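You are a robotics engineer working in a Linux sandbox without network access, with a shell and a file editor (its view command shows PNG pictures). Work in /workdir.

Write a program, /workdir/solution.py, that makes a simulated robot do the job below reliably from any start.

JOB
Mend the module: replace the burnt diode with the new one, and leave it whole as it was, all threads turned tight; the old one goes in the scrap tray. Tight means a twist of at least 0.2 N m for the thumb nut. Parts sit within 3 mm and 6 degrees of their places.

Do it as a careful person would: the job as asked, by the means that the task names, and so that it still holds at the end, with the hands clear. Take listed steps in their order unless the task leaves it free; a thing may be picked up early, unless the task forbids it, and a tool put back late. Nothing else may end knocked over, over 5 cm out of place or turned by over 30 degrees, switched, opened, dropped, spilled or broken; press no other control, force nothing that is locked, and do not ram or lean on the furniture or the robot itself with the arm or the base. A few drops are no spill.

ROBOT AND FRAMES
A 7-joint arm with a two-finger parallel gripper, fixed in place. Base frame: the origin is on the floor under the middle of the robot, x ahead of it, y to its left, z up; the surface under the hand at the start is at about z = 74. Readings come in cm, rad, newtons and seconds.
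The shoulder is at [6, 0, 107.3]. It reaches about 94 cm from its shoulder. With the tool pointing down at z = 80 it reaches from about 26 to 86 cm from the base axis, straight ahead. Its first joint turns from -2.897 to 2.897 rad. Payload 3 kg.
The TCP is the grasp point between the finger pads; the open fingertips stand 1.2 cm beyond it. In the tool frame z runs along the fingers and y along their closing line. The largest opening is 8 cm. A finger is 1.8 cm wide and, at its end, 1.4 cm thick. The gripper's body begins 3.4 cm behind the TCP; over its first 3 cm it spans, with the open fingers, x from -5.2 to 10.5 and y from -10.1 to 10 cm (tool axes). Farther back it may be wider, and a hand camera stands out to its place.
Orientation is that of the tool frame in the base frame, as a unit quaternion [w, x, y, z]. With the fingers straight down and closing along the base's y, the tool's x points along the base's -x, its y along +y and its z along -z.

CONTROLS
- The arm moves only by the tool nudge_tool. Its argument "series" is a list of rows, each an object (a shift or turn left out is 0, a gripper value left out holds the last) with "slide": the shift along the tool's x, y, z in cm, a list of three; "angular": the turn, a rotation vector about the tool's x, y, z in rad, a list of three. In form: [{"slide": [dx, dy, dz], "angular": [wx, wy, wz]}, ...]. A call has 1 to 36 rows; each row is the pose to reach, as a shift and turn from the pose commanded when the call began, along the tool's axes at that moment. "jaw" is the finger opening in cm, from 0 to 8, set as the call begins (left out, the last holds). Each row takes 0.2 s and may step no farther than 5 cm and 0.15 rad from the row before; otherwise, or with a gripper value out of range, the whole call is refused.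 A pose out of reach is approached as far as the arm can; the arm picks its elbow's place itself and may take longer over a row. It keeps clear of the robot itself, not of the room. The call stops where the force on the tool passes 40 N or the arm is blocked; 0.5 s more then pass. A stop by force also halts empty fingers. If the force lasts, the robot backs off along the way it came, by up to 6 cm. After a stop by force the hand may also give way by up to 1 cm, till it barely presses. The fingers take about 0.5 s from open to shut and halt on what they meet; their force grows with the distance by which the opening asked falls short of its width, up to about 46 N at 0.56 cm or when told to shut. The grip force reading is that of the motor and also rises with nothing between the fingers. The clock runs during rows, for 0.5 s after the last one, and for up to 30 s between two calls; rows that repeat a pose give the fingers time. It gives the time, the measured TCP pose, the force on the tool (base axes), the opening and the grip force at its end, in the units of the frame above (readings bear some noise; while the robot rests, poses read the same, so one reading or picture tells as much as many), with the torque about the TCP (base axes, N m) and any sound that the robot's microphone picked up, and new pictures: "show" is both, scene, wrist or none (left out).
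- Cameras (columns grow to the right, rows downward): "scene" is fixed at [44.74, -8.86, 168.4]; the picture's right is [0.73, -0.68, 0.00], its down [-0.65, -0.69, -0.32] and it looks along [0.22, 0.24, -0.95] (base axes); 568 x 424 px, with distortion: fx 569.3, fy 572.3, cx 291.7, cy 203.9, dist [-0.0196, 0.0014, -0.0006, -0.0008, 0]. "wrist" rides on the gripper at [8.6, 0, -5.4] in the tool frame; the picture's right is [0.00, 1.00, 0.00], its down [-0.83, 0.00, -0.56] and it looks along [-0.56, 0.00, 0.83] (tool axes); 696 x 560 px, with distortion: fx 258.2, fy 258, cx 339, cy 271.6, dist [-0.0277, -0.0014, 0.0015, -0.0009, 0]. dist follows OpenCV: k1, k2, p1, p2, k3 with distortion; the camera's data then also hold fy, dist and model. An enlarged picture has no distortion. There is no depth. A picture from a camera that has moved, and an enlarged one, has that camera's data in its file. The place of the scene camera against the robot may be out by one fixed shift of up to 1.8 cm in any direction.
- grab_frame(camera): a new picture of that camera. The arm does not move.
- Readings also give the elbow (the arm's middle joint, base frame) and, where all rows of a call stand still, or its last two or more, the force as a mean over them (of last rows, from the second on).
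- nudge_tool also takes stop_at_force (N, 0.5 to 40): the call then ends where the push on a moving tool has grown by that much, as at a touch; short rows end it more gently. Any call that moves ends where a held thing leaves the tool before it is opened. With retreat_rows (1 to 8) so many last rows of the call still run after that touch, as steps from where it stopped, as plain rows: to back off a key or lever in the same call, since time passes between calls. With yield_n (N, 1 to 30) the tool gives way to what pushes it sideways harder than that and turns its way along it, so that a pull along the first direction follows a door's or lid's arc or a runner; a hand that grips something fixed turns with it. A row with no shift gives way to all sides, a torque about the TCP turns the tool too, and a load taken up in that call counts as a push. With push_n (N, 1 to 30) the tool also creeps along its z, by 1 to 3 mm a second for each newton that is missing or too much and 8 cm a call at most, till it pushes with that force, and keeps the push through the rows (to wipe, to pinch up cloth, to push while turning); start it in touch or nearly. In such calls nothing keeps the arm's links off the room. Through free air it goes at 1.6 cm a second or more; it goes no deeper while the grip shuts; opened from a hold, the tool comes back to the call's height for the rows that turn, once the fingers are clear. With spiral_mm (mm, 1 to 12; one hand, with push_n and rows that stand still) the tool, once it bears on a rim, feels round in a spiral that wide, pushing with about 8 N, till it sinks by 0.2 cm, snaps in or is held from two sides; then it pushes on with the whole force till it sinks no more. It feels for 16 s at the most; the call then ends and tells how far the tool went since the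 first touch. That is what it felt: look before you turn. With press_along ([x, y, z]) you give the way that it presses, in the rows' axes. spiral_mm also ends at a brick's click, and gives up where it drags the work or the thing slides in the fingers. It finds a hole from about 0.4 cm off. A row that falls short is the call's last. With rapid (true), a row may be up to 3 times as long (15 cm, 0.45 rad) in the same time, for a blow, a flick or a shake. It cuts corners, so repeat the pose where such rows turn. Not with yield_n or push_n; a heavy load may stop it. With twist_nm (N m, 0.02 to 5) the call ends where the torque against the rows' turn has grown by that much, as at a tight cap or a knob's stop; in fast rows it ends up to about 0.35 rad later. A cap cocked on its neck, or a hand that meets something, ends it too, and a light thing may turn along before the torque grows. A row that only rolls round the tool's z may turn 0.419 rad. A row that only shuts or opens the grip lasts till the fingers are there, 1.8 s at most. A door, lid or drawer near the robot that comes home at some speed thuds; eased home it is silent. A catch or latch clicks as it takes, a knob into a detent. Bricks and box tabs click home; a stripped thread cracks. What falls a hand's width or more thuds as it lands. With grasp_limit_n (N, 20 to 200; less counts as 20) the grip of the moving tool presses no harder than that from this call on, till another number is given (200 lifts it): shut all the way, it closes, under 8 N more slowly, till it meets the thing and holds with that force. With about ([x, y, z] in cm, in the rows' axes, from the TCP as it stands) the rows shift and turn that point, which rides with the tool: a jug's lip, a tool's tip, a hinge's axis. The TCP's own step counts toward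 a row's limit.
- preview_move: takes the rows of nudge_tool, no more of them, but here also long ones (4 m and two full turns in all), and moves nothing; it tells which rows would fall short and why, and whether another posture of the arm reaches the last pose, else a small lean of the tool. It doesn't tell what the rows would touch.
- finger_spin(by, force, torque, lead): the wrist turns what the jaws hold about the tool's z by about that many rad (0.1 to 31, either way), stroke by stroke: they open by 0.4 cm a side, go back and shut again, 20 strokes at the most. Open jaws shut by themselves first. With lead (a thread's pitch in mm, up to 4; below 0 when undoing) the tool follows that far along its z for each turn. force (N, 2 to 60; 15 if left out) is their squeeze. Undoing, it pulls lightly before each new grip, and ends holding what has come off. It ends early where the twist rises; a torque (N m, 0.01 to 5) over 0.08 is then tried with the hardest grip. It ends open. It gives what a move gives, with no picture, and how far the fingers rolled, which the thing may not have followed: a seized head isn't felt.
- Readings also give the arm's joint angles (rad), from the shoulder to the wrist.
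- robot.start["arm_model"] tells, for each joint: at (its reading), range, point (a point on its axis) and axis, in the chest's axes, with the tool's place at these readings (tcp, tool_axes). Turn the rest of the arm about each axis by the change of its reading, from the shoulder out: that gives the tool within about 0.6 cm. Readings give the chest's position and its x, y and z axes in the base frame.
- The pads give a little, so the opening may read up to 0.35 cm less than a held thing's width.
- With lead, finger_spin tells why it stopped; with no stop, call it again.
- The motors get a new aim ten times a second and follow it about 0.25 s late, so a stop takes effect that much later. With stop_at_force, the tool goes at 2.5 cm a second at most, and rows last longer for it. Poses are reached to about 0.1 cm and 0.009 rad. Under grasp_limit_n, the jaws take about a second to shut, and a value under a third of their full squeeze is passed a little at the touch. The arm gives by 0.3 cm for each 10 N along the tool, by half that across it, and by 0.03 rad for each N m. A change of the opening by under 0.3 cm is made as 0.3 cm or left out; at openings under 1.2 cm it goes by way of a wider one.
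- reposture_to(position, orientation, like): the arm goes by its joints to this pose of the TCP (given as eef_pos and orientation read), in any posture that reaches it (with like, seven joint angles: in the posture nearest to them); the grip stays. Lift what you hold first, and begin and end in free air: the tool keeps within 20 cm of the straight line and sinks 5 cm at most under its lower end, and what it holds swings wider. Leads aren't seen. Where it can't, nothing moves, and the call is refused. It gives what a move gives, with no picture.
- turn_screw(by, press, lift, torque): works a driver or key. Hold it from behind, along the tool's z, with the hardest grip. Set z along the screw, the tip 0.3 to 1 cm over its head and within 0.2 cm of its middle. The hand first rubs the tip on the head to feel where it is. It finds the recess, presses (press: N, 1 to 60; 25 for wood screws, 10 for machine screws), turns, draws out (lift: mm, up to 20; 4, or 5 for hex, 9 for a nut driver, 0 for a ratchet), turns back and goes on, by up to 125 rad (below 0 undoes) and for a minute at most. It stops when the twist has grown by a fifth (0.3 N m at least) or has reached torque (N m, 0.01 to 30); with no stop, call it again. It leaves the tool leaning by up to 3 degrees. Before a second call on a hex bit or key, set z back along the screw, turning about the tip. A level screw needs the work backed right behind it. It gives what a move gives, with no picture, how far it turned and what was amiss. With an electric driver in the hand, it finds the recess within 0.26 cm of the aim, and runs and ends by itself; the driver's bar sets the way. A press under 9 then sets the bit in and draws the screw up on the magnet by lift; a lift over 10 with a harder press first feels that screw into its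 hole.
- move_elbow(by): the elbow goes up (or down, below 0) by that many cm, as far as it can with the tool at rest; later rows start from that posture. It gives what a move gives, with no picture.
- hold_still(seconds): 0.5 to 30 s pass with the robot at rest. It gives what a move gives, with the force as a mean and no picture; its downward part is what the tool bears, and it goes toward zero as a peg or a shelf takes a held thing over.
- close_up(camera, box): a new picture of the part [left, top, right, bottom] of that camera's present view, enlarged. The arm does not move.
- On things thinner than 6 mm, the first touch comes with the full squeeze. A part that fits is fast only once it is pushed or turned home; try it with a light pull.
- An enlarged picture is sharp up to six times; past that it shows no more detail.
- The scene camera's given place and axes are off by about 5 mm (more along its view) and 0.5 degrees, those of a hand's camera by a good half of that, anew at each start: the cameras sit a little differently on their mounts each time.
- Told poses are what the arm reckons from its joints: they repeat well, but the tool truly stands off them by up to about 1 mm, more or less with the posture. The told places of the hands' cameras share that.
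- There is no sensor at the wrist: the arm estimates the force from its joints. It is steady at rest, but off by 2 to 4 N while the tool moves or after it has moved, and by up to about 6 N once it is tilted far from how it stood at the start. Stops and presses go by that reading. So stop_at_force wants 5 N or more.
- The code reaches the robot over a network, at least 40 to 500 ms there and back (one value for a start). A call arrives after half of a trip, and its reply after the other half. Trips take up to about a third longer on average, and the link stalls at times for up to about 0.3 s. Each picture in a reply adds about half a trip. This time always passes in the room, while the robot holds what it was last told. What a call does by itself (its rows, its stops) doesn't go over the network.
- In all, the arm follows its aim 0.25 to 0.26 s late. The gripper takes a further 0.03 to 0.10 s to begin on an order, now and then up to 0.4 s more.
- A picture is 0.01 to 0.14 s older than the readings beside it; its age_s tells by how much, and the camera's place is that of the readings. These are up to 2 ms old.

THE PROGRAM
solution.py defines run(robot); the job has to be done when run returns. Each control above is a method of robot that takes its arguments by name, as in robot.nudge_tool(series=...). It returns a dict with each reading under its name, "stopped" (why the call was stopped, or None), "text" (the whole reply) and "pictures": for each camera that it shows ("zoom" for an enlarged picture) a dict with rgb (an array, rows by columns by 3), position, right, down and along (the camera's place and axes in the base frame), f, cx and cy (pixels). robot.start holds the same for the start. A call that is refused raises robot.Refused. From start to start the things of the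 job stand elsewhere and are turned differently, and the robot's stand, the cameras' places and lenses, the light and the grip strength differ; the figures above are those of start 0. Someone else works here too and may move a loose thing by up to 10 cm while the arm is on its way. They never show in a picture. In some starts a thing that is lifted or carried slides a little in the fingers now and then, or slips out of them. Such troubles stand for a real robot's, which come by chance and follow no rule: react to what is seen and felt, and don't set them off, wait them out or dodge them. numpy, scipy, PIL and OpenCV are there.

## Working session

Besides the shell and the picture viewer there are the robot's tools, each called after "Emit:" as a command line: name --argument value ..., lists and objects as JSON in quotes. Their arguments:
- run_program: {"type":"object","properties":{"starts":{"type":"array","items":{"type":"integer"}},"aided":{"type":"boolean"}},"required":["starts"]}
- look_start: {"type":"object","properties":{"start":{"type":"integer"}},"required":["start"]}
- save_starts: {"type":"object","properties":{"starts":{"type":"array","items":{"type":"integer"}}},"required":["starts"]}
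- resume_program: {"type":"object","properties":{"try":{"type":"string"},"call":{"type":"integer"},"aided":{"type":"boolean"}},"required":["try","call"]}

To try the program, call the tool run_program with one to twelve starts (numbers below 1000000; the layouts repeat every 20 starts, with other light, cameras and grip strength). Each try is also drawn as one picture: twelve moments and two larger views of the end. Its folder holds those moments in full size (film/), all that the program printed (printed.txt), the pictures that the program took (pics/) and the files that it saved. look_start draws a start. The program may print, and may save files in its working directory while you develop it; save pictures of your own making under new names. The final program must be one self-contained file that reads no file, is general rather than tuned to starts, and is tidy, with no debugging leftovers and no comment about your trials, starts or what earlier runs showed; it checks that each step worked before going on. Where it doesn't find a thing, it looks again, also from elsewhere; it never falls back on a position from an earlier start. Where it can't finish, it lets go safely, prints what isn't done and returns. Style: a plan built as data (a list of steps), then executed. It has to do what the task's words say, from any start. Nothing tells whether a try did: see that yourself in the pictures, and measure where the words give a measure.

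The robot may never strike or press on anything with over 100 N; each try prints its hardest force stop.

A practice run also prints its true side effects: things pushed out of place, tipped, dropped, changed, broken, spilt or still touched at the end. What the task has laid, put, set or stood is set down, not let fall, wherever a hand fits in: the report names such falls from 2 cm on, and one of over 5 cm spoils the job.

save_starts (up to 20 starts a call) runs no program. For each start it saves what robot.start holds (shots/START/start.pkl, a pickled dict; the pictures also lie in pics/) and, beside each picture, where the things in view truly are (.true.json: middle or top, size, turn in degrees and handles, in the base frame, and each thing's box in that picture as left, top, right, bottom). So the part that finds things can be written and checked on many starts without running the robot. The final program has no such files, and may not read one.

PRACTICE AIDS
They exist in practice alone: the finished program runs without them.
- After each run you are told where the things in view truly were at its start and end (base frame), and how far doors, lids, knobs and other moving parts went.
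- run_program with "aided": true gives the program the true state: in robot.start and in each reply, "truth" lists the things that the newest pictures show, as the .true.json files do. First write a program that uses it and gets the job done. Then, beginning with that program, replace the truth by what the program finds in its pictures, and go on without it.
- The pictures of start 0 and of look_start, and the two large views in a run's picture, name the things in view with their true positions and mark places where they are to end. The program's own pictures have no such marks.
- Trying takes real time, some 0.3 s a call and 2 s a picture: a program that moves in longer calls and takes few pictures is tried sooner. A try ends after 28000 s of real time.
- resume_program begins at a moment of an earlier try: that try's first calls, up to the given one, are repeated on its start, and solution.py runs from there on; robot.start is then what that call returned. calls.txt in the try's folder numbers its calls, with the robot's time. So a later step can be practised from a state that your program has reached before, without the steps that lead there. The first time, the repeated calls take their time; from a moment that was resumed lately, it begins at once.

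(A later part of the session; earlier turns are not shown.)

```bash
cd /workdir; cat src/a_geometry.py src/b_shapes.py
```

```text
"""Mend a solar module: swap the burnt diode in its box for a new one and close the box again.

Lengths are in cm, angles in rad. A pose is a 4 x 4 matrix. The module's frame has its origin on
the table under the middle of the box, x along the box and y towards the cable glands.
"""
import itertools
from dataclasses import dataclass
from functools import cached_property
from typing import NamedTuple

import cv2
import numpy as np
from scipy import ndimage
from scipy.spatial.transform import Rotation

# ---------------------------------------------------------------------------------------------
# Poses
# ---------------------------------------------------------------------------------------------

UP = np.array([0.0, 0.0, 1.0])
inverse = np.linalg.inv
length = np.linalg.norm


def pose(position=(0, 0, 0), turn=(0, 0, 0)):
    """The pose with this position and this rotation vector."""
    result = np.eye(4)
    result[:3, :3] = cv2.Rodrigues(np.array(turn, float))[0]
    result[:3, 3] = position
    return result


def poses(numbers):
    """Poses from rows of position and rotation vector."""
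    result = np.tile(np.eye(4), (len(numbers), 1, 1))
    result[:, :3, :3] = Rotation.from_rotvec(numbers[:, 3:]).as_matrix()
    result[:, :3, 3] = numbers[:, :3]
    return result


def level_poses(places):
    """Level poses from rows of x, y, z and yaw."""
    return poses(np.insert(places, [3, 3], 0.0, axis=1))


def shift(x=0.0, y=0.0, z=0.0):
    return pose((x, y, z))


def spin(angle):
    return pose(turn=(0, 0, angle))


def turn_about(point, turn):
    return pose(point, turn) @ shift(*np.negative(point))


def nudged(frame, change):
    """The frame shifted and turned along its own axes by six numbers."""
    return frame @ pose(change[:3], change[3:6])


def placed(frame, points):
    return np.asarray(points) @ frame[:3, :3].T + frame[:3, 3]


def carried(frames, points):
    """The same points placed by each of many poses."""
    return points @ frames[:, :3, :3].transpose(0, 2, 1) + frames[:, None, :3, 3]


def turn_of(frame):
    return Rotation.from_matrix(frame[:3, :3]).as_rotvec()


def yaw_of(frame):
    return np.arctan2(frame[1, 0], frame[0, 0])


def tilt_of(frame):
    return np.arccos(np.clip(frame[2, 2], -1, 1))


def stood_up(frame):
    return shift(*frame[:3, 3]) @ spin(yaw_of(frame))


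def gap(first, second):
    """Distance and angle between two poses."""
    between = inverse(first) @ second
    return length(between[:3, 3]), length(turn_of(between))


def wrapped(angle):
    return (angle + np.pi) % (2 * np.pi) - np.pi


def spaced(low, high, step):
    """Middles of the equal cells, each about one step long, that fill a stretch."""
    count = max(1, round((high - low) / step))
    return low + (np.arange(count) + 0.5) * (high - low) / count


def lattice(*axes):
    return np.stack(np.meshgrid(*axes, indexing="ij"), -1).reshape(-1, len(axes))


def in_parts(function, items, size):
    """A function of many items, worked out for so many at a time to spare memory."""
    return np.concatenate([function(part) for part in np.split(items, range(size, len(items), size))])


def block(size_x, size_y, bottom, top, x=0.0, y=0.0):
    """A box as its low and high corner."""
    return np.array([[x - size_x / 2, y - size_y / 2, bottom], [x + size_x / 2, y + size_y / 2, top]])


def grown(box, margin):
    return box + np.array([[-margin], [margin]])


def corners(box):
    return lattice(*box.T)


def surface(box, step):
    """Points on all faces of a box, edges included."""
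    points = lattice(*[np.linspace(low, high, int(np.ceil((high - low) / step)) + 1) for low, high in box.T])
    return points[np.isclose(points[:, None], box).any((1, 2))]


# ---------------------------------------------------------------------------------------------
# Shapes: edges to fit, coloured patches to search for, boxes that hide and obstruct
# ---------------------------------------------------------------------------------------------


def line(start, end, step, normal=UP, other_normal=None):
    """Edge samples: point, direction, and the normals of the two faces that meet there."""
    start, end = np.array(start, float), np.array(end, float)
    span = length(end - start)
    along = (end - start) / span
    other_normal = normal if other_normal is None else other_normal
    return [(start + along * s, along, normal, other_normal) for s in spaced(0, span, step)]


def outline(points, z, step, normal=UP):
    following = [*points[1:], points[0]]
    return [edge for a, b in zip(points, following) for edge in line((*a, z), (*b, z), step, normal)]


def rim(box, step):
    """The outline of a box's top face."""
    (x0, y0, _), (x1, y1, top) = box
    return outline([(x0, y0), (x1, y0), (x1, y1), (x0, y1)], top, step)


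def ring(radius, z, count, x=0.0, y=0.0, facing=1.0, walled=False):
    """A level circle on a face that looks up or down, or at the end of a round wall."""
    edges = []
    for angle in spaced(0, 2 * np.pi, 2 * np.pi / count):
        out = np.array([np.cos(angle), np.sin(angle), 0.0])
        edges.append(((x, y, z) + radius * out, np.cross(UP, out), facing * UP, out if walled else facing * UP))
    return edges


def post(radius, bottom, top, step, x=0.0, y=0.0):
    """Lines up a round wall. Their opposed normals mark them as seen only in outline."""
    edges = []
    for angle in spaced(0, 2 * np.pi, np.pi / 10):
        out = np.array([np.cos(angle), np.sin(angle), 0.0])
        edges += line((x, y, bottom) + radius * out, (x, y, top) + radius * out, step, out, -out)
    return edges


def box_edges(box, step):
    edges, axes = [], np.eye(3)
    for run in range(3):
        a, b = (run + 1) % 3, (run + 2) % 3
        for side_a, side_b in itertools.product((0, 1), repeat=2):
            ends = box.copy()
            ends[:, a], ends[:, b] = box[side_a, a], box[side_b, b]
            edges += line(*ends, step, axes[a] * (2 * side_a - 1), axes[b] * (2 * side_b - 1))
    return edges


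def face(box, axis, side, step):
    """Points that cover one face of a box."""
    return lattice(*[[box[side, k]] if k == axis else spaced(*box[:, k], step) for k in range(3)])


def skin(box, step, colour, without=()):
    """Patches on a box's faces: colour, points, normal and the area of each point."""
    patches = []
    for axis, side in itertools.product(range(3), (0, 1)):
        if (axis, side) not in without:
            points = face(box, axis, side, step)
            area = np.prod(np.delete(box[1] - box[0], axis))
            patches.append((colour, points, np.eye(3)[axis] * (2 * side - 1), area / len(points)))
    return patches


def sheet(box, step, colour, hole=None, weight=1.0):
    """A patch on a box's top face, less the part within a hole."""
    points = face(box, 2, 1, step)
    if hole is not None:
        points = points[((points < hole[0]) | (points > hole[1]))[:, :2].any(1)]
    return [(colour, points, UP, weight * step * step)]


def flat(lists):
    return list(itertools.chain.from_iterable(lists))


class Shape:
    def __init__(self, edges=(), patches=(), boxes=()):
        table = np.array(edges, float).reshape(-1, 4, 3)
        self.points, self.directions, self.normals = table[:, 0], table[:, 1], table[:, 2:]
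        self.rounded = length(self.normals.sum(1), axis=1) < 1e-6
        self.patches = list(patches)
        self.boxes = list(boxes)
        steps = [length(self.points - np.roll(self.points, side, 0), axis=1, keepdims=True) for side in (-1, 1)]
        self.spans = np.clip(np.minimum(*steps), 0.3, 1.6) * self.directions

    def shown(self, sights, some=slice(None)):
        """Which edge samples face a viewer who lies in these directions from them."""
        facing = np.maximum(*(np.einsum("...j,...j", sights, self.normals[some, side]) for side in (0, 1)))
        return np.where(self.rounded[some], facing < 0.16 * length(sights[..., :2], axis=-1), facing > 0.08)


def joined(parts):
    """One shape from (shape, pose) pairs that are square to each other."""
    edges = [np.concatenate([placed(frame, shape.points)[:, None], shape.directions[:, None] @ frame[:3, :3].T,
                             shape.normals @ frame[:3, :3].T], 1) for shape, frame in parts]
    boxes = [np.sort(placed(frame, box), 0) for shape, frame in parts for box in shape.boxes]
    return Shape(np.vstack(edges), boxes=boxes)


# ---------------------------------------------------------------------------------------------
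# The things of the job. Each has its origin in the middle of its foot.
# ---------------------------------------------------------------------------------------------

TABLE = 74.0
FRAME = block(34, 24, 0, 2.0)
BACK_SHEET = block(32, 22, 0, 0.6)
BOX_BASE = block(13.58, 5.58, 0.6, 2.17)
SOCKET_STRIP = block(8.22, 2.0, 0.6, 2.0)
STUDS = (-5.0, 5.0)
STUD_TOP = 6.3
SOCKETS = (-2.7, 0.0, 2.7)
DIODE_SEAT, LID_SEAT, SINK_SEAT, NUT_SEAT = 1.1, 2.2, 3.8, 5.4
NUT_FREE = 6.0
BOX_SPACE = block(15, 7, 0.6, 7.0)
THREAD_PITCH = 0.1
TRAY_FLOOR = 0.4
FINGER_PLAY = 1.3
ROLLED = tuple((turn, 0, 0) for turn in (0, np.pi / 2, -np.pi / 2, np.pi))


class Line(NamedTuple):
    """A way to shut the fingers on a thing: along its x axis, turned about its z and then about its x axis."""
    width: float
    height: float                               # of the point on its z axis that the line runs through
    angle: float = np.pi / 2
    roll: float = 0.0
    leans: float = np.pi                        # how far the hand may lean about the line
    slack: float = 0.6                          # how far the fingers may stay back


@dataclass(eq=False)
class Kind:
    """What things of one kind have in common."""
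    shape: Shape
    colour: str                                 # by which it is spotted
    area: tuple                                 # least and most of that colour in view, cm^2
    bounds: np.ndarray
    solids: list = None                         # boxes that the hand keeps out of, if not the bounds
    coloured: list = None                       # boxes that have its colour, if not the bounds
    details: Shape = Shape()                    # further edges, too faint to go by
    hollow: float = 0.0                         # how far things may reach into it from below
    middle: float = 0.0                         # height of the point that is gripped
    lines: tuple = ()                           # along which the fingers may shut on it
    rests: tuple = ((0, 0, 0),)                 # turns in which it may lie, upright first
    slants: tuple = ()                          # turns from which it settles into one of these when let go
    twins: tuple = (0.0,)                       # turns about its z axis that change nothing
    lookalikes: tuple = (np.eye(4),)            # moves after which it looks much the same
    on_pins: bool = False                       # upright, it tips about its x axis at a touch

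    @property
    def body(self):
        """The box round its solid parts."""
        return np.array([np.min(self.shape.boxes, (0, 1)), np.max(self.shape.boxes, (0, 1))])

    def opening(self, holds):
        """For tool poses in its frame, the openings at which the fingers pass over it."""
        widths = np.minimum(np.abs(holds[..., :3, 1]) @ np.ptp(self.bounds, axis=0), max(self.lines).width)
        return np.round(widths, 1) + FINGER_PLAY

    def resting(self, turn):
        """Its pose when it lies so turned, centred on the origin of a level surface."""
        turned = pose(turn=turn)
        points = placed(turned, corners(self.bounds))
        return shift(*-placed(turned, (0, 0, self.middle))[:2], -points[:, 2].min()) @ turned


def walls(outer, inner):
    """The four boxes between two outlines."""
    (wide, deep, top), (in_x, in_y, _) = outer[1], inner[1]
    return flat((block(wide - in_x, 2 * deep, 0, top, x=side * (wide + in_x) / 2),
                 block(2 * wide, deep - in_y, 0, top, y=side * (deep + in_y) / 2)) for side in (-1, 1))


def module_kind():
    edges = (box_edges(FRAME, 1.5) + rim(block(32, 22, 0, 2.0), 1.5) + box_edges(BOX_BASE, 0.3) + rim(SOCKET_STRIP, 0.4)
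             + flat(ring(0.2, STUD_TOP, 20, x) + post(0.29, 5.5, 6.15, 0.07, x) for x in STUDS))
    patches = (sheet(block(32, 22, 0, 1.0), 2.0, "pale", hole=block(20, 13, 0, 1))
               + sheet(block(12, 4, 0, 2.2), 1.0, "dark", hole=block(4, 5, 0, 1), weight=5)
               + sheet(block(40, 30, 0, 0), 1.5, "table", hole=block(36, 26, 0, 1)))
    glands = block(7, 1.6, 0.6, 2.1, y=3.6)
    solids = [BACK_SHEET, BOX_BASE, glands, *walls(FRAME, BACK_SHEET),
              *(block(wide, wide, 0.6, top, x) for x in STUDS for wide, top in ((1.2, SINK_SEAT), (0.7, STUD_TOP)))]
    details = (flat(rim(block(32, 22, 0, top), 1.5) for top in (0.6, 1.3)) + rim(block(33, 23, 0, 2.0), 1.5)
               + flat(rim(block(13.1, 5.1, 0, top), 0.3) for top in (1.0, 2.17)))
    return Kind(Shape(edges, patches), "dark", (12, 220), FRAME, solids, [BOX_BASE, glands], Shape(details))


def lid_kind():
    body = block(13.58, 5.58, 0, 3.2)
    edges = (box_edges(body, 0.25) + outline([(-2.0, -1.64), (2.0, -1.64), (0, 1.78)], 3.2, 0.15)
             + flat(ring(0.38, 3.2, 16, x) for x in STUDS))
    sign = np.array([(x, y, 3.2) for x, y in ((-1.4, -1.35), (1.4, -1.35), (-0.9, -0.8), (0.9, -0.8), (-0.15, 1.1))])
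    patches = (skin(body, 1.0, "dark", without=[(2, 1)]) + sheet(body, 0.8, "dark", hole=block(4.2, 3.8, 0, 1))
               + [("gold", sign, UP, 3.0), ("dark", sign[:4] * (1, -1, 1), UP, 3.0)])
    return Kind(Shape(edges, patches, [body]), "dark", (35, 160), body,
                hollow=3.0, middle=2.0, lines=(Line(5.6, 2.0, leans=0.35),), lookalikes=(np.eye(4), spin(np.pi)))


def sink_kind():
    plate, comb = block(12, 3, 0, 0.3), block(8, 3, 0.3, 1.2)
    fins = [block(8, 0.2, 0.3, 1.2, y=0.56 * k) for k in np.arange(6) - 2.5]
    edges = (box_edges(plate, 0.15) + flat(ring(0.38, 0.3, 24, x) for x in STUDS)
             + flat(rim(fin, 0.5) for fin in fins)
             + flat(line((x, y, 0.3), (x, y, 1.2), 0.3, (np.sign(x), 0, 0))
                    for fin in fins for x, y in lattice(*fin.T[:2])))
    patches = sheet(plate, 0.6, "metal", hole=comb) + skin(comb, 0.6, "metal")
    lines = [Line(width, 0.6, roll=roll, leans=0.35) for width, roll in ((3.0, 0), (1.2, np.pi / 2), (1.2, -np.pi / 2))]
    return Kind(Shape(edges, patches, [plate, *fins]), "metal", (14, 70), block(12, 3, 0, 1.2), middle=0.6, lines=lines,
                rests=ROLLED, slants=((1.15, 0, 0), (-1.15, 0, 0)), twins=(0.0, np.pi),
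                lookalikes=(np.eye(4), turn_about((0, 0, 0.6), (np.pi, 0, 0))))


def nut_kind():
    """A knurled wheel on a narrow collar."""
    edges = (post(1.32, 0.6, 1.4, 0.2) + ring(1.32, 1.5, 60, walled=True) + ring(0.32, 1.5, 24)
             + ring(1.32, 0.5, 60, facing=-1, walled=True) + post(0.8, 0.05, 0.45, 0.2)
             + ring(0.8, 0, 48, facing=-1, walled=True) + ring(0.32, 0, 24, facing=-1))
    grid = lattice(spaced(-1.3, 1.3, 0.3), spaced(-1.3, 1.3, 0.3), [0.0])
    radii = length(grid, axis=1)
    patches = [("gold", grid[(radii > inner) & (radii < outer)] + z * UP, facing * UP, 0.09)
               for inner, outer, z, facing in ((0.43, 1.27, 1.5, 1), (0.8, 1.27, 0.5, -1), (0.43, 0.8, 0, -1))]
    for point, _, _, out in ring(1.28, 0, 12, walled=True):
        patches.append(("gold", point + np.outer(spaced(0.5, 1.5, 0.33), UP), out, 0.22))
    shape = Shape(edges, patches, [block(1.86, 1.86, 0.5, 1.5), block(1.1, 1.1, 0, 0.5)])
    return Kind(shape, "gold", (1.5, 10), block(2.64, 2.64, 0, 1.5), middle=0.75, lines=(Line(2.62, 0.75, 0.0),),
                rests=ROLLED, slants=tuple((turn, 0, 0) for turn in (0.45, -0.45, 1.75, -1.75)),
                twins=tuple(np.arange(12) * np.pi / 6),
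                lookalikes=(np.eye(4), *(turn_about(z * UP, (np.pi, 0, 0)) for z in (0.75, 1.0))))


def plain_nut(frame):
    """Of a nut's many like poses, the one with its x axis level."""
    return shift(*frame[:3, 3]) @ spin(np.arctan2(frame[0, 2], -frame[1, 2])) @ pose(turn=(tilt_of(frame), 0, 0))


def diode_kind(colour):
    """The stripe is at the +x end."""
    body, rest, stripe = block(1.78, 1.18, 0.91, 2.69), block(1.4, 1.2, 0.9, 2.7, -0.2), block(0.4, 1.2, 0.9, 2.7, 0.7)
    border = [edge for edge in box_edges(stripe, 0.12) if abs(edge[0][0] - 0.5) < 1e-6]
    sides = [(point, along, *[other if abs(normal[0]) else normal] * 2) for point, along, normal, other in border]
    edges = box_edges(body, 0.1) + sides + flat(post(0.15, 0.15, 0.85, 0.07, x) for x in (-0.45, 0.45))
    patches = skin(rest, 0.3, colour, without=[(0, 1)]) + skin(stripe, 0.2, "stripe", without=[(0, 0)])
    quarter = np.pi / 2
    lines = [Line(1.2, 2.0), Line(1.8, 1.6, 0.0), *(Line(2.7, 1.35, roll=roll, leans=0.1, slack=0.15)
                                                    for roll in (quarter, -quarter))]
    lookalikes = [turn_about(body.mean(0), (0, k * quarter, 0)) @ spin(turn) for k in range(4) for turn in (0, np.pi)]
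    return Kind(Shape(edges, patches, [body]), colour, (0.8, 7), block(1.8, 1.2, 0, 2.7),
                middle=2.0, lines=lines, lookalikes=lookalikes, on_pins=True,
                slants=((2.8, 0, 0), (-2.8, 0, 0), (0, 1.95, 0), (0, -1.95, 0)),
                rests=(*ROLLED, (0, quarter, 0), (0, -quarter, 0)))


def tray_kind():
    outer, floor = block(11, 9, 0, 2.8), block(10, 8, 0, TRAY_FLOOR)
    patches = skin(outer, 0.7, "gold") + flat(sheet(block(15, 13, 0, z), 0.7, "not gold", outer, 0.3) for z in (0, 2.8))
    sides = walls(outer, floor)
    return Kind(Shape(patches=patches, boxes=sides), "gold", (40, 200), outer, [floor, *sides])


def holder_kind():
    body = block(6, 5, 0, 1.6)
    return Kind(Shape(patches=skin(body, 0.5, "blue")), "blue", (12, 70), body)


def leaflet_kind():
    """A card that leans back from its foot line, the x axis."""
    slope = np.array([0.0, 0.5, 1.0])
    normal = np.array([0.0, -0.89, 0.45])

    def on_card(xs, heights):
        return np.array([(x, 0, 0) + slope * height for x in xs for height in heights])

    across, up = np.linspace(-20, 20, 21), np.linspace(1, 12, 6)
    patches = [("pale", on_card(across, (0.5, 1.5)), normal, 1.0),
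               ("table", lattice(across, (-1.0, -2.0), [0.0]), UP, 1.0),
               ("pale", on_card((-20.4, -19.5, 19.5, 20.4), up), normal, 1.0),
               ("table", on_card((-22.8, -21.8, 21.8, 22.8), up[:3]), normal, 2.0)]
    steps = [block(45, 21 - y, 0, min(2 * (y + 3), 27), y=(21 + y) / 2) for y in np.arange(-1.5, 12, 1.5)]
    return Kind(Shape(patches=patches), "pale", (0, 0), block(42, 19.3, 0, 26.5, y=9.65), steps)


MODULE, LID, SINK, NUT = module_kind(), lid_kind(), sink_kind(), nut_kind()
DIODE, BURNT_DIODE = diode_kind("dark"), diode_kind("scorched")
TRAY, HOLDER, LEAFLET = tray_kind(), holder_kind(), leaflet_kind()
```

```bash
cd /workdir; cat src/c_vision.py
```

```text
# ---------------------------------------------------------------------------------------------
# Pictures
# ---------------------------------------------------------------------------------------------


def soft_step(values, middle, width):
    return np.tanh((values - middle) / width)


def guess_white(rgb):
    """How white paper may look in a picture, from the tint of its palest parts."""
    pixels = cv2.blur(rgb.astype(np.float32), (5, 5))[::4, ::4].reshape(-1, 3) + 1
    paleness = np.where(pixels.max(1) < 250, pixels.min(1), 0)
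    palest = pixels[paleness >= np.percentile(paleness, 90)]
    return 190.0 * np.median(palest / palest[:, 1:2], axis=0)


class View:
    """A picture with its camera. Hiders are (pose, box) pairs that stand before the lens."""

    def __init__(self, picture, white=175.0, mounting=np.eye(4), hiders=()):
        self.picture = picture
        self.gain = np.float32(175.0 / white)
        self.size = np.array(picture["rgb"].shape[1::-1])
        self.told = np.eye(4)
        axes = np.column_stack([picture[name] for name in ("right", "down", "along")])
        self.told[:3, :3] = Rotation.from_matrix(axes).as_matrix()
        self.told[:3, 3] = picture["position"]
        self.camera = self.told @ mounting
        self.focal = np.array([picture["f"], picture.get("fy", picture["f"])])
        self.centre = np.array([picture["cx"], picture["cy"]])
        self.distortion = picture.get("dist", np.zeros(5))
        self.hiders = list(hiders)

    @property
    def rgb(self):
        return self.picture["rgb"] * self.gain

    @property
    def eye(self):
        return self.camera[:3, 3]

    def pixels(self, local):
        """Pixels of points given in the camera's frame."""
        flat = np.clip(local[..., :2] / np.maximum(local[..., 2:], 1e-3), -2.0, 2.0)
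        x, y = flat[..., 0], flat[..., 1]
        k1, k2, p1, p2 = self.distortion[:4]
        r2 = x * x + y * y
        radial = 1 + k1 * r2 + k2 * r2 * r2
        bent = np.stack([x * radial + 2 * p1 * x * y + p2 * (r2 + 2 * x * x),
                         y * radial + p1 * (r2 + 2 * y * y) + 2 * p2 * x * y], -1)
        return bent * self.focal + self.centre

    def project(self, points):
        return self.pixels(placed(inverse(self.camera), points))

    def holds(self, pixels, border=0):
        return ((pixels >= border) & (pixels <= self.size - 1 - border)).all(-1)

    def on_level(self, pixel, z):
        """Where the ray through a pixel meets a level plane, or None."""
        matrix = np.array([[self.focal[0], 0, self.centre[0]], [0, self.focal[1], self.centre[1]], [0, 0, 1]])
        flat = cv2.undistortPoints(np.array([[pixel]], float), matrix, np.array(self.distortion, float))
        ray = self.camera[:3, :3] @ (*flat[0, 0], 1.0)
        return self.eye + ray * (z - self.eye[2]) / ray[2] if ray[2] < -0.2 else None

    def scale_at(self, point):
        """Pixels for each cm at a point."""
        return self.focal[0] / max(placed(inverse(self.camera), point)[2], 1.0)

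    def hidden(self, points, hiders=()):
        """Which points lie behind a box."""
        result = np.zeros(len(points), bool)
        for frame, box in [*self.hiders, *hiders]:
            back = inverse(frame)
            start = placed(back, points)
            ray = placed(back, self.eye) - start
            ray = ray / length(ray, axis=1, keepdims=True) + 1e-9
            crossings = (box[:, None] + np.array([0.03, -0.03])[:, None, None] - start) / ray
            result |= crossings.max(0).min(1) > np.maximum(crossings.min(0).max(1), 0.05)
        return result

    def covered(self, boxes):
        """Which pixels lie within the outline of one of some (pose, box) pairs."""
        mask = np.zeros(self.size[::-1], np.uint8)
        for frame, box in boxes:
            local = placed(inverse(self.camera) @ frame, lattice(*np.linspace(*box, 5).T))
            if (local[:, 2] > 0.5).sum() > 2:
                pixels = self.pixels(local[local[:, 2] > 0.5])
                cv2.fillConvexPoly(mask, cv2.convexHull(np.rint(pixels).astype(np.int32)), 1)
        return mask > 0

    @cached_property
    def colours(self):
        """By name, how well each pixel suits a colour, from -1 to 1; 0 where it is hidden."""
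        smooth = cv2.GaussianBlur(self.rgb, (0, 0), 0.9)
        red, green, blue = np.moveaxis(np.log(smooth + 6), -1, 0)
        level = smooth.max(-1)
        warmth, yellowness = red - blue, 2 * green - red - blue
        neutral = soft_step(0.2, np.abs(warmth), 0.06)
        gold = np.minimum(soft_step(warmth, 0.8, 0.12), soft_step(yellowness, 0.25, 0.1))
        dark = np.min([soft_step(76, level, 12), -gold, soft_step(0.45, warmth * (level / 50) ** 2, 0.1)], 0)
        burnt = np.minimum(soft_step(red - green, 0.33, 0.06), soft_step(0.1, yellowness, 0.1))
        colours = {
            "gold": gold,
            "not gold": -gold,
            "table": np.min([soft_step(warmth, 0.25, 0.06), -gold, -dark], 0),
            "pale": np.minimum(neutral, soft_step(level, 85, 15)),
            "metal": np.minimum(neutral, soft_step(level, 30, 8)),
            "stripe": np.minimum(soft_step(0.35, np.abs(warmth), 0.08), soft_step(level, 55, 12)),
            "dark": dark,
            "blue": np.minimum(soft_step(-warmth, 0.55, 0.12), soft_step(level, 60, 12)),
            "burnt": burnt,
            "scorched": np.maximum(burnt, dark),
        }
        shown = ~self.covered(self.hiders)
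        return {name: np.float16(value * shown) for name, value in colours.items()}

    def read(self, image, pixels, *layers):
        """The values of an image of this picture's size at some pixels; 0 outside it."""
        column, row = np.moveaxis(np.clip(np.rint(pixels).astype(int), 0, self.size - 1), -1, 0)
        return np.float32(image[(*layers, row, column)]) * self.holds(pixels)

    def colour_at(self, name, pixels):
        return self.read(self.colours[name], pixels)


class Clues(View):
    """A picture's colours and edges, less those that some things at known places account for."""
    WAYS = 8

    def __init__(self, view, things):
        vars(self).update(vars(view), colours=dict(view.colours))
        for name, likes in (("gold", ["gold"]), ("dark", ["dark", "scorched"])):
            known = self.covered((thing.frame, box) for thing in things if thing.kind.colour in likes
                                 for box in thing.kind.coloured or [thing.kind.bounds])
            self.colours[name] = np.minimum(self.colours[name], np.float16(np.where(known, 0.3, 1.0)))
        self.colours["scorched"] = np.maximum(self.colours["burnt"], self.colours["dark"])
        edges, ways = self._edges()
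        edges &= np.take_along_axis(self._outlines(things), np.rint(ways[None]).astype(int) % self.WAYS, 0)[0] == 0
        layers = [edges & (np.abs((ways - way + self.WAYS / 2) % self.WAYS - self.WAYS / 2) < 0.76)
                  for way in range(self.WAYS)]
        distances = (cv2.distanceTransform(np.uint8(~layer), cv2.DIST_L2, 3) for layer in layers)
        self.gaps = np.array([np.uint8(2 * np.minimum(distance, 127) + 0.5) for distance in distances])  # half pixels

    def way_of(self, runs):
        """The directions of lines in the picture, counted in eighths of a half turn."""
        return np.arctan2(runs[..., 1], runs[..., 0]) * self.WAYS / np.pi

    def _edges(self):
        """Which pixels lie on an edge that stands out of the grain, and which way it runs there."""
        grey = cv2.GaussianBlur(self.rgb.mean(2), (0, 0), 1.2)
        slopes = np.array([cv2.Sobel(grey, cv2.CV_32F, *order) for order in ((1, 0), (0, 1))])
        faintest = 2 * np.median(np.hypot(*slopes)) + 0.064 * (grey + 25)
        edges = cv2.Canny(*np.int16(100 * slopes / faintest), 100, 200, L2gradient=True) > 0
        return edges & ~self.covered(self.hiders), self.way_of(np.dstack([-slopes[1], slopes[0]]))

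    def _outlines(self, things):
        """For each direction, 1 at the pixels near which one of the things has an edge that runs so."""
        layers = np.zeros((self.WAYS, *self.size[::-1]), np.uint8)
        for thing in things:
            for shape in (thing.kind.shape, thing.kind.details):
                middles = placed(thing.frame, shape.points)
                ends = [self.project(placed(thing.frame, shape.points + side * shape.spans)) for side in (-0.5, 0.5)]
                shown = self.holds(ends[0], -100) & ~self.hidden(middles, [(thing.frame, box) for box in shape.boxes])
                for middle, start, end in zip(middles[shown], *np.rint(ends).astype(int)[:, shown].tolist()):
                    way = int(np.floor(self.way_of(np.subtract(end, start))))
                    for layer in (way % self.WAYS, (way + 1) % self.WAYS):
                        cv2.line(layers[layer], start, end, 1, max(4, int(0.35 * self.scale_at(middle))))
        return layers

    def nearness(self, width):
        """For each direction, how near each pixel is to an edge that runs so, less the mean of all directions."""
        falling = np.float32(1 / (1 + (np.arange(256) / (2 * max(width, 1.5))) ** 2))
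        near = cv2.LUT(self.gaps.reshape(self.WAYS, -1), falling).reshape(self.gaps.shape)
        near -= 0.8 * near.mean(0)
        return near


# ---------------------------------------------------------------------------------------------
# Fitting a shape's edges to pictures
# ---------------------------------------------------------------------------------------------


class EdgeScan:
    """The edges that a picture shows on short lines across a shape's visible edges."""

    def __init__(self, view, shape, local, reach, hiders):
        frame = view.camera @ local
        world = placed(frame, shape.points)
        sight = view.eye - world
        sight /= length(sight, axis=1, keepdims=True)
        shown = shape.shown(sight @ frame[:3, :3])
        pixels = view.pixels(placed(local, shape.points))
        along = view.pixels(placed(local, shape.points + 0.02 * shape.directions)) - pixels
        self.scale = view.focal[0] / np.maximum(placed(local, shape.points)[:, 2], 1.0)
        keep = shown & view.holds(pixels, 5) & (length(along, axis=1) > 0.004 * self.scale)
        keep[keep] = ~view.hidden(world[keep], [*hiders, *((frame, box) for box in shape.boxes)])
        self.view, self.points, self.start = view, shape.points[keep], pixels[keep]
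        self.scale = float(np.median(self.scale[keep])) if keep.any() else 1.0
        along = along[keep] / length(along[keep], axis=1, keepdims=True)
        self.across = along[:, ::-1] * (1, -1)
        self.half = int(np.clip(reach * self.scale, 6, 160)) + 4
        self.strength = self.position = np.zeros((0, 2 * self.half + 1))
        if keep.any():
            self._read(along)

    def _read(self, along):
        steps = np.arange(-self.half, self.half + 1)
        lines = self.start[:, None] + steps[None, :, None] * self.across[:, None]
        image = np.float32(self.view.picture["rgb"])
        profile = self.view.gain * np.mean([cv2.remap(image, np.float32(lines + side * along[:, None]), None,
                                                      cv2.INTER_LINEAR, borderMode=cv2.BORDER_REPLICATE)
                                            for side in np.linspace(-3, 3, 5)], 0)
        slope = length(ndimage.gaussian_filter1d(profile, 1.1, axis=1, order=1), axis=2)
        contrast = slope / (ndimage.uniform_filter1d(profile.mean(2), 9, axis=1) + 25)
        before, after = np.roll(slope, 1, 1), np.roll(slope, -1, 1)
        peak = (slope >= before) & (slope > after) & (contrast > 0.022)
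        self.strength = np.where(peak, contrast ** 2 / (contrast ** 2 + 0.05 ** 2), 0.0)
        self.position = steps + 0.5 * (before - after) / np.minimum(before - 2 * slope + after, -1e-6)

    def offsets(self, local):
        """How far across its line each sample falls with the shape at this pose, in pixels."""
        return ((self.view.pixels(placed(local, self.points)) - self.start) * self.across).sum(1)

    def blurred(self, width):
        """Edge strength along each line, each edge spread over a width given in cm."""
        spread = max(width * self.scale, 1.2)
        steps = np.arange(-int(2 * spread), int(2 * spread) + 1)
        fall = -(steps / spread)[None] ** 2 / 2
        return np.exp(ndimage.grey_dilation(np.log(self.strength + 1e-3), structure=fall))

    def nearest(self, offsets, width):
        """For each sample, the miss to the edge that suits it best, and the weight of that match."""
        misses = np.where(self.strength > 0, self.position - offsets[:, None], 1e3)
        weights = self.strength / (1 + (misses / max(width * self.scale, 1.0)) ** 2) ** 2
        best = (np.arange(len(offsets)), weights.argmax(1))
        return misses[best], weights[best]


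def fit_edges(sightings, spread, hiders=()):
    """Find the numbers that lay the shapes' edges on the pictures' edges.

    A sighting is (view, shape, placing); placing(numbers) is the shape's pose in the camera's frame.
    Each number starts at 0 and may be out by about its spread. Gives the numbers and the share of
    the visible edges that were found.
    """
    spread = np.array(spread, float)
    free = np.flatnonzero(spread)
    numbers = np.zeros(len(spread))

    def scanned(reach):
        scans = [(EdgeScan(view, shape, placing(numbers), reach, hiders), placing)
                 for view, shape, placing in sightings]
        return [(scan, placing) for scan, placing in scans if len(scan.points)]

    def slopes(scan, placing):
        here = scan.offsets(placing(numbers))
        steps = np.diag(spread)[free] * 1e-3
        return here, np.column_stack([(scan.offsets(placing(numbers + step)) - here) * 1e3 for step in steps])

    def doubt(scans):
        return max(np.percentile(length(slopes(*pair)[1], axis=1), 80) / pair[0].scale for pair in scans)

    scans = scanned(0.1)
    if sum(len(scan.points) for scan, _ in scans) < 12:
        return numbers, 0.0
    reach = doubt(scans)
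    scans = scanned(2.2 * reach)
    numbers[free] = spread[free] * best_match([(scan, slopes(scan, placing)[1]) for scan, placing in scans], reach)
    share = 0.0
    for width in (0.08, 0.04, 0.025):
        scans = scanned(4 * width)
        for _ in range(4 if scans else 0):
            stiffness, pull, found = np.eye(len(free)), -numbers[free] / spread[free], []
            for scan, placing in scans:
                here, slope = slopes(scan, placing)
                misses, weights = scan.nearest(here, width)
                found.append(weights > 0.12)
                weighted = slope.T * weights / max(width * scan.scale, 1.0) ** 2
                stiffness += weighted @ slope
                pull += weighted @ misses
            numbers[free] += spread[free] * np.linalg.solve(stiffness, pull)
            share = np.concatenate(found).mean()
    return numbers, share


def best_match(scans, reach):
    """Search, from coarse to fine, for the change (in spreads) that puts the most samples on edges."""
    random = np.random.default_rng(0)
    count = scans[0][1].shape[1]
    trials = random.uniform(-1.3, 1.3, (4000, count))
    for step in 0.25 * 0.55 ** np.arange(6):
        score = -(trials ** 2).sum(1) * 0.01 * sum(len(slope) for _, slope in scans) / count
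        for scan, slope in scans:
            every = max(1, len(slope) // 250)
            strength = scan.blurred(max(step * reach * 0.6, 0.02))[::every]
            columns = np.clip(np.rint(trials @ slope[::every].T).astype(int) + scan.half, 0, 2 * scan.half)
            score += every * strength[np.arange(len(strength)), columns].sum(1)
        best = trials[np.argsort(-score)[:40]]
        trials = np.vstack([best, np.repeat(best, 40, 0) + random.normal(0, step * 0.6, (1600, count))])
    return best[0]


def fit_pose(views, shape, guess, spread, hiders=(), pivot=None):
    """The pose near a guess at which a shape suits the pictures, and the share of edges found.

    The spread is of shifts along and turns about the axes of the pivot: level ones if none is given.
    """
    pivot = shift(*guess[:3, 3]) if pivot is None else pivot
    rest = inverse(pivot) @ guess
    sightings = [(view, shape, lambda numbers, base=inverse(view.camera) @ pivot: nudged(base, numbers) @ rest)
                 for view in views]
    numbers, share = fit_edges(sightings, spread, hiders)
    return nudged(pivot, numbers) @ rest, share


def fit_simplest(views, shape, guess, spreads, hiders=(), pivot=None):
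    """Of fits with more and more freedom, the first that is about as good as any."""
    fits = [fit_pose(views, shape, guess, spread, hiders, pivot) for spread in spreads]
    best = max(share for _, share in fits)
    return next(fit for fit in fits if fit[1] > best - 0.08)


# ---------------------------------------------------------------------------------------------
# Searching
# ---------------------------------------------------------------------------------------------


def blobs(view, kind, z):
    """Where on a level plane the picture has spots of a kind's colour and size."""
    mask = cv2.morphologyEx((view.colours[kind.colour] > 0.01).astype(np.uint8), cv2.MORPH_CLOSE, np.ones((2, 2)))
    _, _, stats, centres = cv2.connectedComponentsWithStats(mask)
    spots = []
    for count, centre in zip(stats[1:, cv2.CC_STAT_AREA], centres[1:]):
        point = view.on_level(centre, z) if count >= 10 else None
        if point is not None:
            local = placed(inverse(view.camera), point)
            area = count / view.scale_at(point) ** 2 * local[2] / length(local)
            if kind.area[0] <= area <= kind.area[1]:
                spots.append(point)
    return spots


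def colour_score(views, shape, frames, most=np.inf):
    """For each of many poses, how well the shape's colours suit the pictures, from -1 to 1."""
    every = int(sum(len(patch[1]) for patch in shape.patches) / most) + 1
    total, weight = 0.0, 1e-6
    for view in views:
        for colour, points, normal, area in shape.patches:
            world = carried(frames, points[len(points[:every]) // 2::every])
            sight = view.eye - world.mean(1)
            facing = (frames[:, :3, :3] @ normal * sight).sum(1) / length(sight, axis=1)
            shown = area * len(points) * np.maximum(facing, 0)
            if shown.any():
                total += shown * view.colour_at(colour, view.project(world)).mean(1)
                weight += shown
    return total / weight


def edge_score(clues, nearnesses, shape, frames, most):
    """For each of many poses, the share of the shape's edges that pictures show."""
    some = slice(None, None, int(len(shape.points) / most) + 1)
    total, count = 0.0, 1e-6
    for view, nearness in zip(clues, nearnesses):
        local = np.float32(inverse(view.camera) @ frames)
        points, ends = (carried(local, np.float32(shape.points + step * shape.directions)[some]) for step in (0, 0.1))
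        sight = -local[:, None, :3, 3] @ local[:, :3, :3]
        shown = shape.shown(sight / length(sight, axis=2, keepdims=True), some)
        ways = np.rint(view.way_of(ends * points[..., 2:] - points * ends[..., 2:])).astype(int) % view.WAYS
        total += (shown * view.read(nearness, view.pixels(points), ways)).sum(1)
        count += shown.sum(1)
    return total / count


def likeness(clues, shape, frames, width, most=np.inf):
    """Edges, to within about a width, and colours together, judged by so many points at most."""
    middle = np.median(frames[:, :3, 3], 0)
    nearnesses = [view.nearness(width * view.scale_at(middle)) for view in clues]
    return in_parts(lambda some: edge_score(clues, nearnesses, shape, some, most)
                    + 0.3 * colour_score(clues, shape, some, most / 2), frames, 600)


def best_apart(kind, frames, scores, count):
    """Of many poses of a thing, the best few that differ from each other."""
    frames = frames[np.argsort(-scores)[:3000]]
    marks = carried(frames, np.diag(kind.bounds[1] * (kind is not NUT, 0, 1)))
    chosen, left = [], np.ones(len(frames), bool)
    while left.any() and len(chosen) < count:
        chosen.append(left.argmax())
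        left &= length(marks - marks[chosen[-1]], axis=2).max(1) > 1.0
    return frames[chosen]


def breed(kind, frames, score):
    """From many poses of a thing, work towards the few that score best. Gives them, the best first."""
    random, size, centre = np.random.default_rng(0), np.ptp(kind.bounds, axis=0), shift(*kind.bounds.mean(0))
    spread = np.array([0.7, 0.7, 0.7, *1.75 / np.hypot(np.roll(size, 1), np.roll(size, 2))])
    step = 0.25 + 0.025 * size[0]
    tilts = random.normal(0, 2 * step, (len(frames), 6)) * spread * (0, 0, 0, 1, 1, 1)
    frames = np.vstack([frames, frames @ centre @ poses(tilts) @ inverse(centre)])
    frames = best_apart(kind, frames, score(frames, step, 80), 60)
    for count in (40, 30, 20, 12, 8, 6, 5, 4):
        changes = random.normal(0, step, (100, 6)) * spread * (random.random((100, 6)) < 0.6)
        trials = frames[:, None] @ centre @ poses(np.vstack([np.zeros(6), changes])) @ inverse(centre)
        scores = score(trials.reshape(-1, 4, 4), 0.7 * step, 150).reshape(len(frames), -1)
        frames = best_apart(kind, trials[np.arange(len(trials)), scores.argmax(1)], scores.max(1), count)
        step *= 0.75
    return frames


def search_colours(views, shape, place, spread, trials=1000):
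    """The best level pose within a spread of a place (both x, y, z, yaw), and its score."""
    random = np.random.default_rng(0)
    spread = np.array(spread, float)
    places = place + random.uniform(-1, 1, (trials, 4)) * spread
    for step in 0.15 * 0.5 ** np.arange(5):
        scores = in_parts(lambda some: colour_score(views, shape, some), level_poses(places), 500)
        best = places[np.argsort(-scores)[:10]]
        places = np.vstack([best, np.repeat(best, 15, 0) + random.normal(0, step, (150, 4)) * spread])
    return level_poses(best[:1])[0], scores.max()
```

```bash
cd /workdir; cat src/d_arm.py
```

```text
# ---------------------------------------------------------------------------------------------
# The arm. A stance is a tool pose as six numbers: position, heading (where the wrist camera
# faces, seen from above) and lean (a turn about the base's x and y).
# ---------------------------------------------------------------------------------------------

SHOULDER = np.array([6.0, 0.0, 107.3])
UPPER_ARM, FOREARM, WRIST_ASIDE, WRIST_BEHIND = 32.6, 39.3, 8.8, 20.7
LEAST_BEND, ROLL_MIDDLE, ROLL_PLAY = -0.2, -0.785, 2.55
EASY_STRETCH = 64.0                             # up to which the elbow can swing to give any roll
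DOWNWARD = np.diag([-1.0, 1.0, -1.0, 1.0])
TOUCH = 6.0


class Trouble(Exception):
    """Something did not go as it should."""


def tool_at(stance):
    return pose(stance[:3], (*stance[4:], 0)) @ spin(stance[3]) @ DOWNWARD


def stance_of(tool):
    lean = np.cross(-UP, tool[:3, 2]) / np.sinc(lean_of(tool) / np.pi)
    return np.array([*tool[:3, 3], yaw_of(pose(turn=-lean) @ tool @ DOWNWARD), *lean[:2]])


def lean_of(tools):
    return np.arccos(np.clip(-tools[..., 2, 2], -1, 1))


def upward(tools):
    """The steepest way up that keeps the fingers in their planes."""
    way = UP - tools[..., :3, 1] * tools[..., 2:3, 1]
    return way / length(way, axis=-1, keepdims=True)


def bearing(point):
    return np.arctan2(point[1] - SHOULDER[1], point[0] - SHOULDER[0])


def posture(tools):
    """For tool poses: the distance from shoulder to wrist, the wrist's bend, its roll from mid-range."""
    out = tools[..., :3, 3] - WRIST_BEHIND * tools[..., :3, 2] - SHOULDER
    x, y, z = np.einsum("...ij,...i->j...", tools[..., :3, :3], out)
    aside = np.hypot(x, y) - WRIST_ASIDE
    stretch = np.hypot(aside, z)
    at_wrist = np.arccos(np.clip((stretch ** 2 + FOREARM ** 2 - UPPER_ARM ** 2) / (2 * stretch * FOREARM), -1, 1))
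    return stretch, np.arctan2(aside, z) - at_wrist, wrapped(np.arctan2(y, -x) - ROLL_MIDDLE)


def reachable(tools, spare=0.15):
    stretch, bend, roll = posture(tools)
    longest = np.where(np.abs(roll) < ROLL_PLAY, UPPER_ARM + FOREARM - spare, EASY_STRETCH)
    return (stretch > 30) & (stretch < longest) & (bend > LEAST_BEND)


def straightened(tool):
    """Where the wrist is nearly in line with the forearm, a pose just above at which it is well bent; else none."""
    stance = stance_of(shift(z=2) @ tool)
    tools = np.array([tool_at(stance * (1, 1, 1, 1, share, share)) for share in np.linspace(1, 0, 11)])
    bends = posture(tools)[1]
    return list(tools[(bends > 0.45) & reachable(tools)][:int(bends[0] < 0.15)])


def upright_tool(position, roll):
    """The tool pointing straight down, with the last joint so far from mid-range."""
    return tool_at([*position, bearing(position) - ROLL_MIDDLE - roll, 0, 0])


def finger_boxes(opening):
    parts = ((1.8, 0.0, 1.4, -1.2, 1.2), (2.0, 0.3, 2.4, -2.4, -1.2), (2.2, 0.0, 3.6, -3.7, -2.4))
    return [block(wide, outer - inner, back, front, y=side * (opening + inner + outer) / 2)
            for wide, inner, outer, back, front in parts for side in (-1, 1)]


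FINGERTIPS = block(1.8, 2.8, 0, 1.2)            # when shut
PALM = block(6.6, 20.2, -12, -3.5)
HAND_BOXES = [PALM, block(10.4, 14, -12, -4.5), block(7.7, 9, -12, -3.5, x=3.85), block(4, 9, -12, -4.4, x=7),
              block(4, 9, -12, -5.6, x=8.6)]
WRIST = block(13, 13, -32, -12)
HAND_CORNERS = np.vstack([corners(box) for box in (*HAND_BOXES, WRIST)])
HAND_POINTS = np.vstack([surface(box, 3.0) for box in (*HAND_BOXES, WRIST)]
                        + [surface(box * (1, 1, 0) + (0, 0, box[1, 2]), 1.2) for box in HAND_BOXES])


def hand_points(opening):
    return np.vstack([HAND_POINTS, *(surface(box, 0.8) for box in finger_boxes(opening))])


def eased(stances, step):
    """Tool poses, one for each row, that run along a line of stances and start and end gently."""
    changes = np.diff(stances, axis=0)
    rows = np.maximum(length(changes[:, :3], axis=1) / step,
                      (np.abs(changes[:, 3]) + length(changes[:, 4:], axis=1)) / 0.14)
    marks = np.concatenate([[0], np.cumsum(rows + 1e-6)])
    count = int(np.ceil(min(marks[-1] + 2, 3 * marks[-1])))
    paces = np.minimum(np.minimum(np.arange(1, count + 1), np.arange(count, 0, -1)), 3)
    times = np.cumsum(paces) / paces.sum() * marks[-1]
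    return [tool_at(stance) for stance in np.transpose([np.interp(times, marks, numbers) for numbers in stances.T])]


class Arm:
    """Moves the tool to absolute poses. Keeps the measured pose (frame) and the commanded one (aim)."""

    def __init__(self, robot):
        self.robot = robot
        self.carrying = self.halted = False
        self._read(robot.start)
        self.aim = self.frame

    def _read(self, reply):
        w, x, y, z = reply["orientation"]
        self.frame = pose(reply["eef_pos"], Rotation.from_quat((x, y, z, w)).as_rotvec())
        self.opening = reply["grip_width"]
        self.load = -reply["wrist_force"][2]
        self.roll = reply["joint angles"][6] - ROLL_MIDDLE

    def _order(self, control, aim=None, **arguments):
        """One call, after which the commanded pose is this aim, or else wherever the tool has got to."""
        reply = control(**arguments)
        self._read(reply)
        self.halted = aim is None or bool(reply["stopped"]) or np.greater(gap(aim, self.frame), (0.8, 0.08)).any()
        self.aim = self.frame if self.halted else aim
        if self.carrying and (self.opening < 0.5 or "left the tool" in (reply["stopped"] or "")):
            self.carrying = False
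            raise Trouble("it slipped out of the fingers")
        return reply

    def _send(self, steps, **options):
        """One call with rows given as (shift, turn) from the commanded pose."""
        series = [{"slide": list(map(float, slide)), "angular": list(map(float, turn))} for slide, turn in steps]
        return self._order(self.robot.nudge_tool, self.aim @ pose(*steps[-1]), series=series, **options)

    def follow(self, tools, **options):
        """Run through tool poses. Tells whether the last one was reached without a stop."""
        while tools:
            steps = [(step[:3, 3], turn_of(step)) for step in inverse(self.aim) @ tools[:36]]
            steps = list(itertools.takewhile(lambda step: length(step[1]) < 2.9, steps))
            self._send(steps, **options)
            if self.halted:
                return False
            tools = tools[len(steps):]
        return True

    def trim(self):
        """In free air: let the commanded pose, which is only reckoned, drift towards the measured one."""
        miss = inverse(self.aim) @ self.frame
        slide = miss[:3, 3] - 0.7 * np.clip(miss[:3, 3], -0.12, 0.12)
        self.aim = self.aim @ pose(slide, 0.3 * turn_of(miss))

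    def line_to(self, target):
        """The stances here and at a target, with the turn between them inside the last joint's range."""
        start, end = stance_of(self.aim), stance_of(target)
        turn = wrapped(bearing(end) - bearing(start)) - (posture(target)[2] - self.roll)
        if max(gap(self.aim, target) * np.array([0.02, 1])) < 0.2:
            turn = 0.0
        end[3] = start[3] + turn + wrapped(end[3] - start[3] - turn)
        return np.array([start, end])

    def move(self, target, step=1.5):
        if max(gap(self.aim, target)) > 0.002 and not self.follow(eased(self.line_to(target), step) + [target]):
            raise Trouble("the arm was held up")

    def retrace(self, tools):
        """Go back to the first of some poses from wherever among them the tool was held up."""
        reached = np.argmin([np.dot(gap(self.frame, tool), (1, 10)) for tool in tools])
        back = tools[:max(reached, 1)][::-1]
        self.follow(eased(self.line_to(back[0]), 1.5) + back)

    def feel(self, way, careful=0.6):
        """Shift by a vector, slowly on its last part, until something is touched. Tells whether it was."""
        start, span = self.aim, length(way)
        quick = max(span - careful, 0.0)
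        marks = [*np.linspace(0, quick, int(np.ceil(quick / 0.45)) + 1)[1:],
                 *np.linspace(quick, span, int(np.ceil((span - quick) / 0.15)) + 1)[1:]]
        if self.follow([shift(*way * mark / span) @ start for mark in marks], stop_at_force=TOUCH):
            return False
        self.aim = shift(*way * ((self.frame - start)[:3, 3] @ way) / span ** 2) @ start
        return True

    def feel_down(self, target, beyond=0.0, up=UP):
        """Sink to a pose, and so far beyond it, until something is touched. Gives the height left over it."""
        self.move(shift(*up * (up @ (self.aim - target)[:3, 3])) @ target)
        for _ in range(3):
            before = up @ (self.aim - target)[:3, 3]
            touched = self.feel(-up * (before + beyond), 0.6 + beyond)
            height = up @ (self.frame - target)[:3, 3]
            if not touched or height < 0.15 or height > before - 0.1:
                break
        return height

    def press_down(self, **options):
        """Push straight down, whichever way the tool leans."""
        along = (-self.frame[2, :3]).tolist()
        self._order(self.robot.nudge_tool, series=[{}] * 10, press_along=along, **options)

    def set_jaw(self, opening):
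        self.carrying = False
        self._send([(np.zeros(3), np.zeros(3))] * 2, jaw=opening)
        if opening > 0:
            self.trim()

    def stroke(self, angle, point, opening):
        """Set the fingers, then roll about the tool's z while shifting to a point."""
        count, way = int(np.ceil(abs(angle) / 0.4)), placed(inverse(self.aim), point)
        self._send([(way * share, (0, 0, angle * share)) for share in np.arange(count + 1) / count], jaw=opening)
        if self.halted:
            raise Trouble("the fingers were held up as they turned")

    def spin_fingers(self, **arguments):
        return self._order(self.robot.finger_spin, **arguments)["text"]
```

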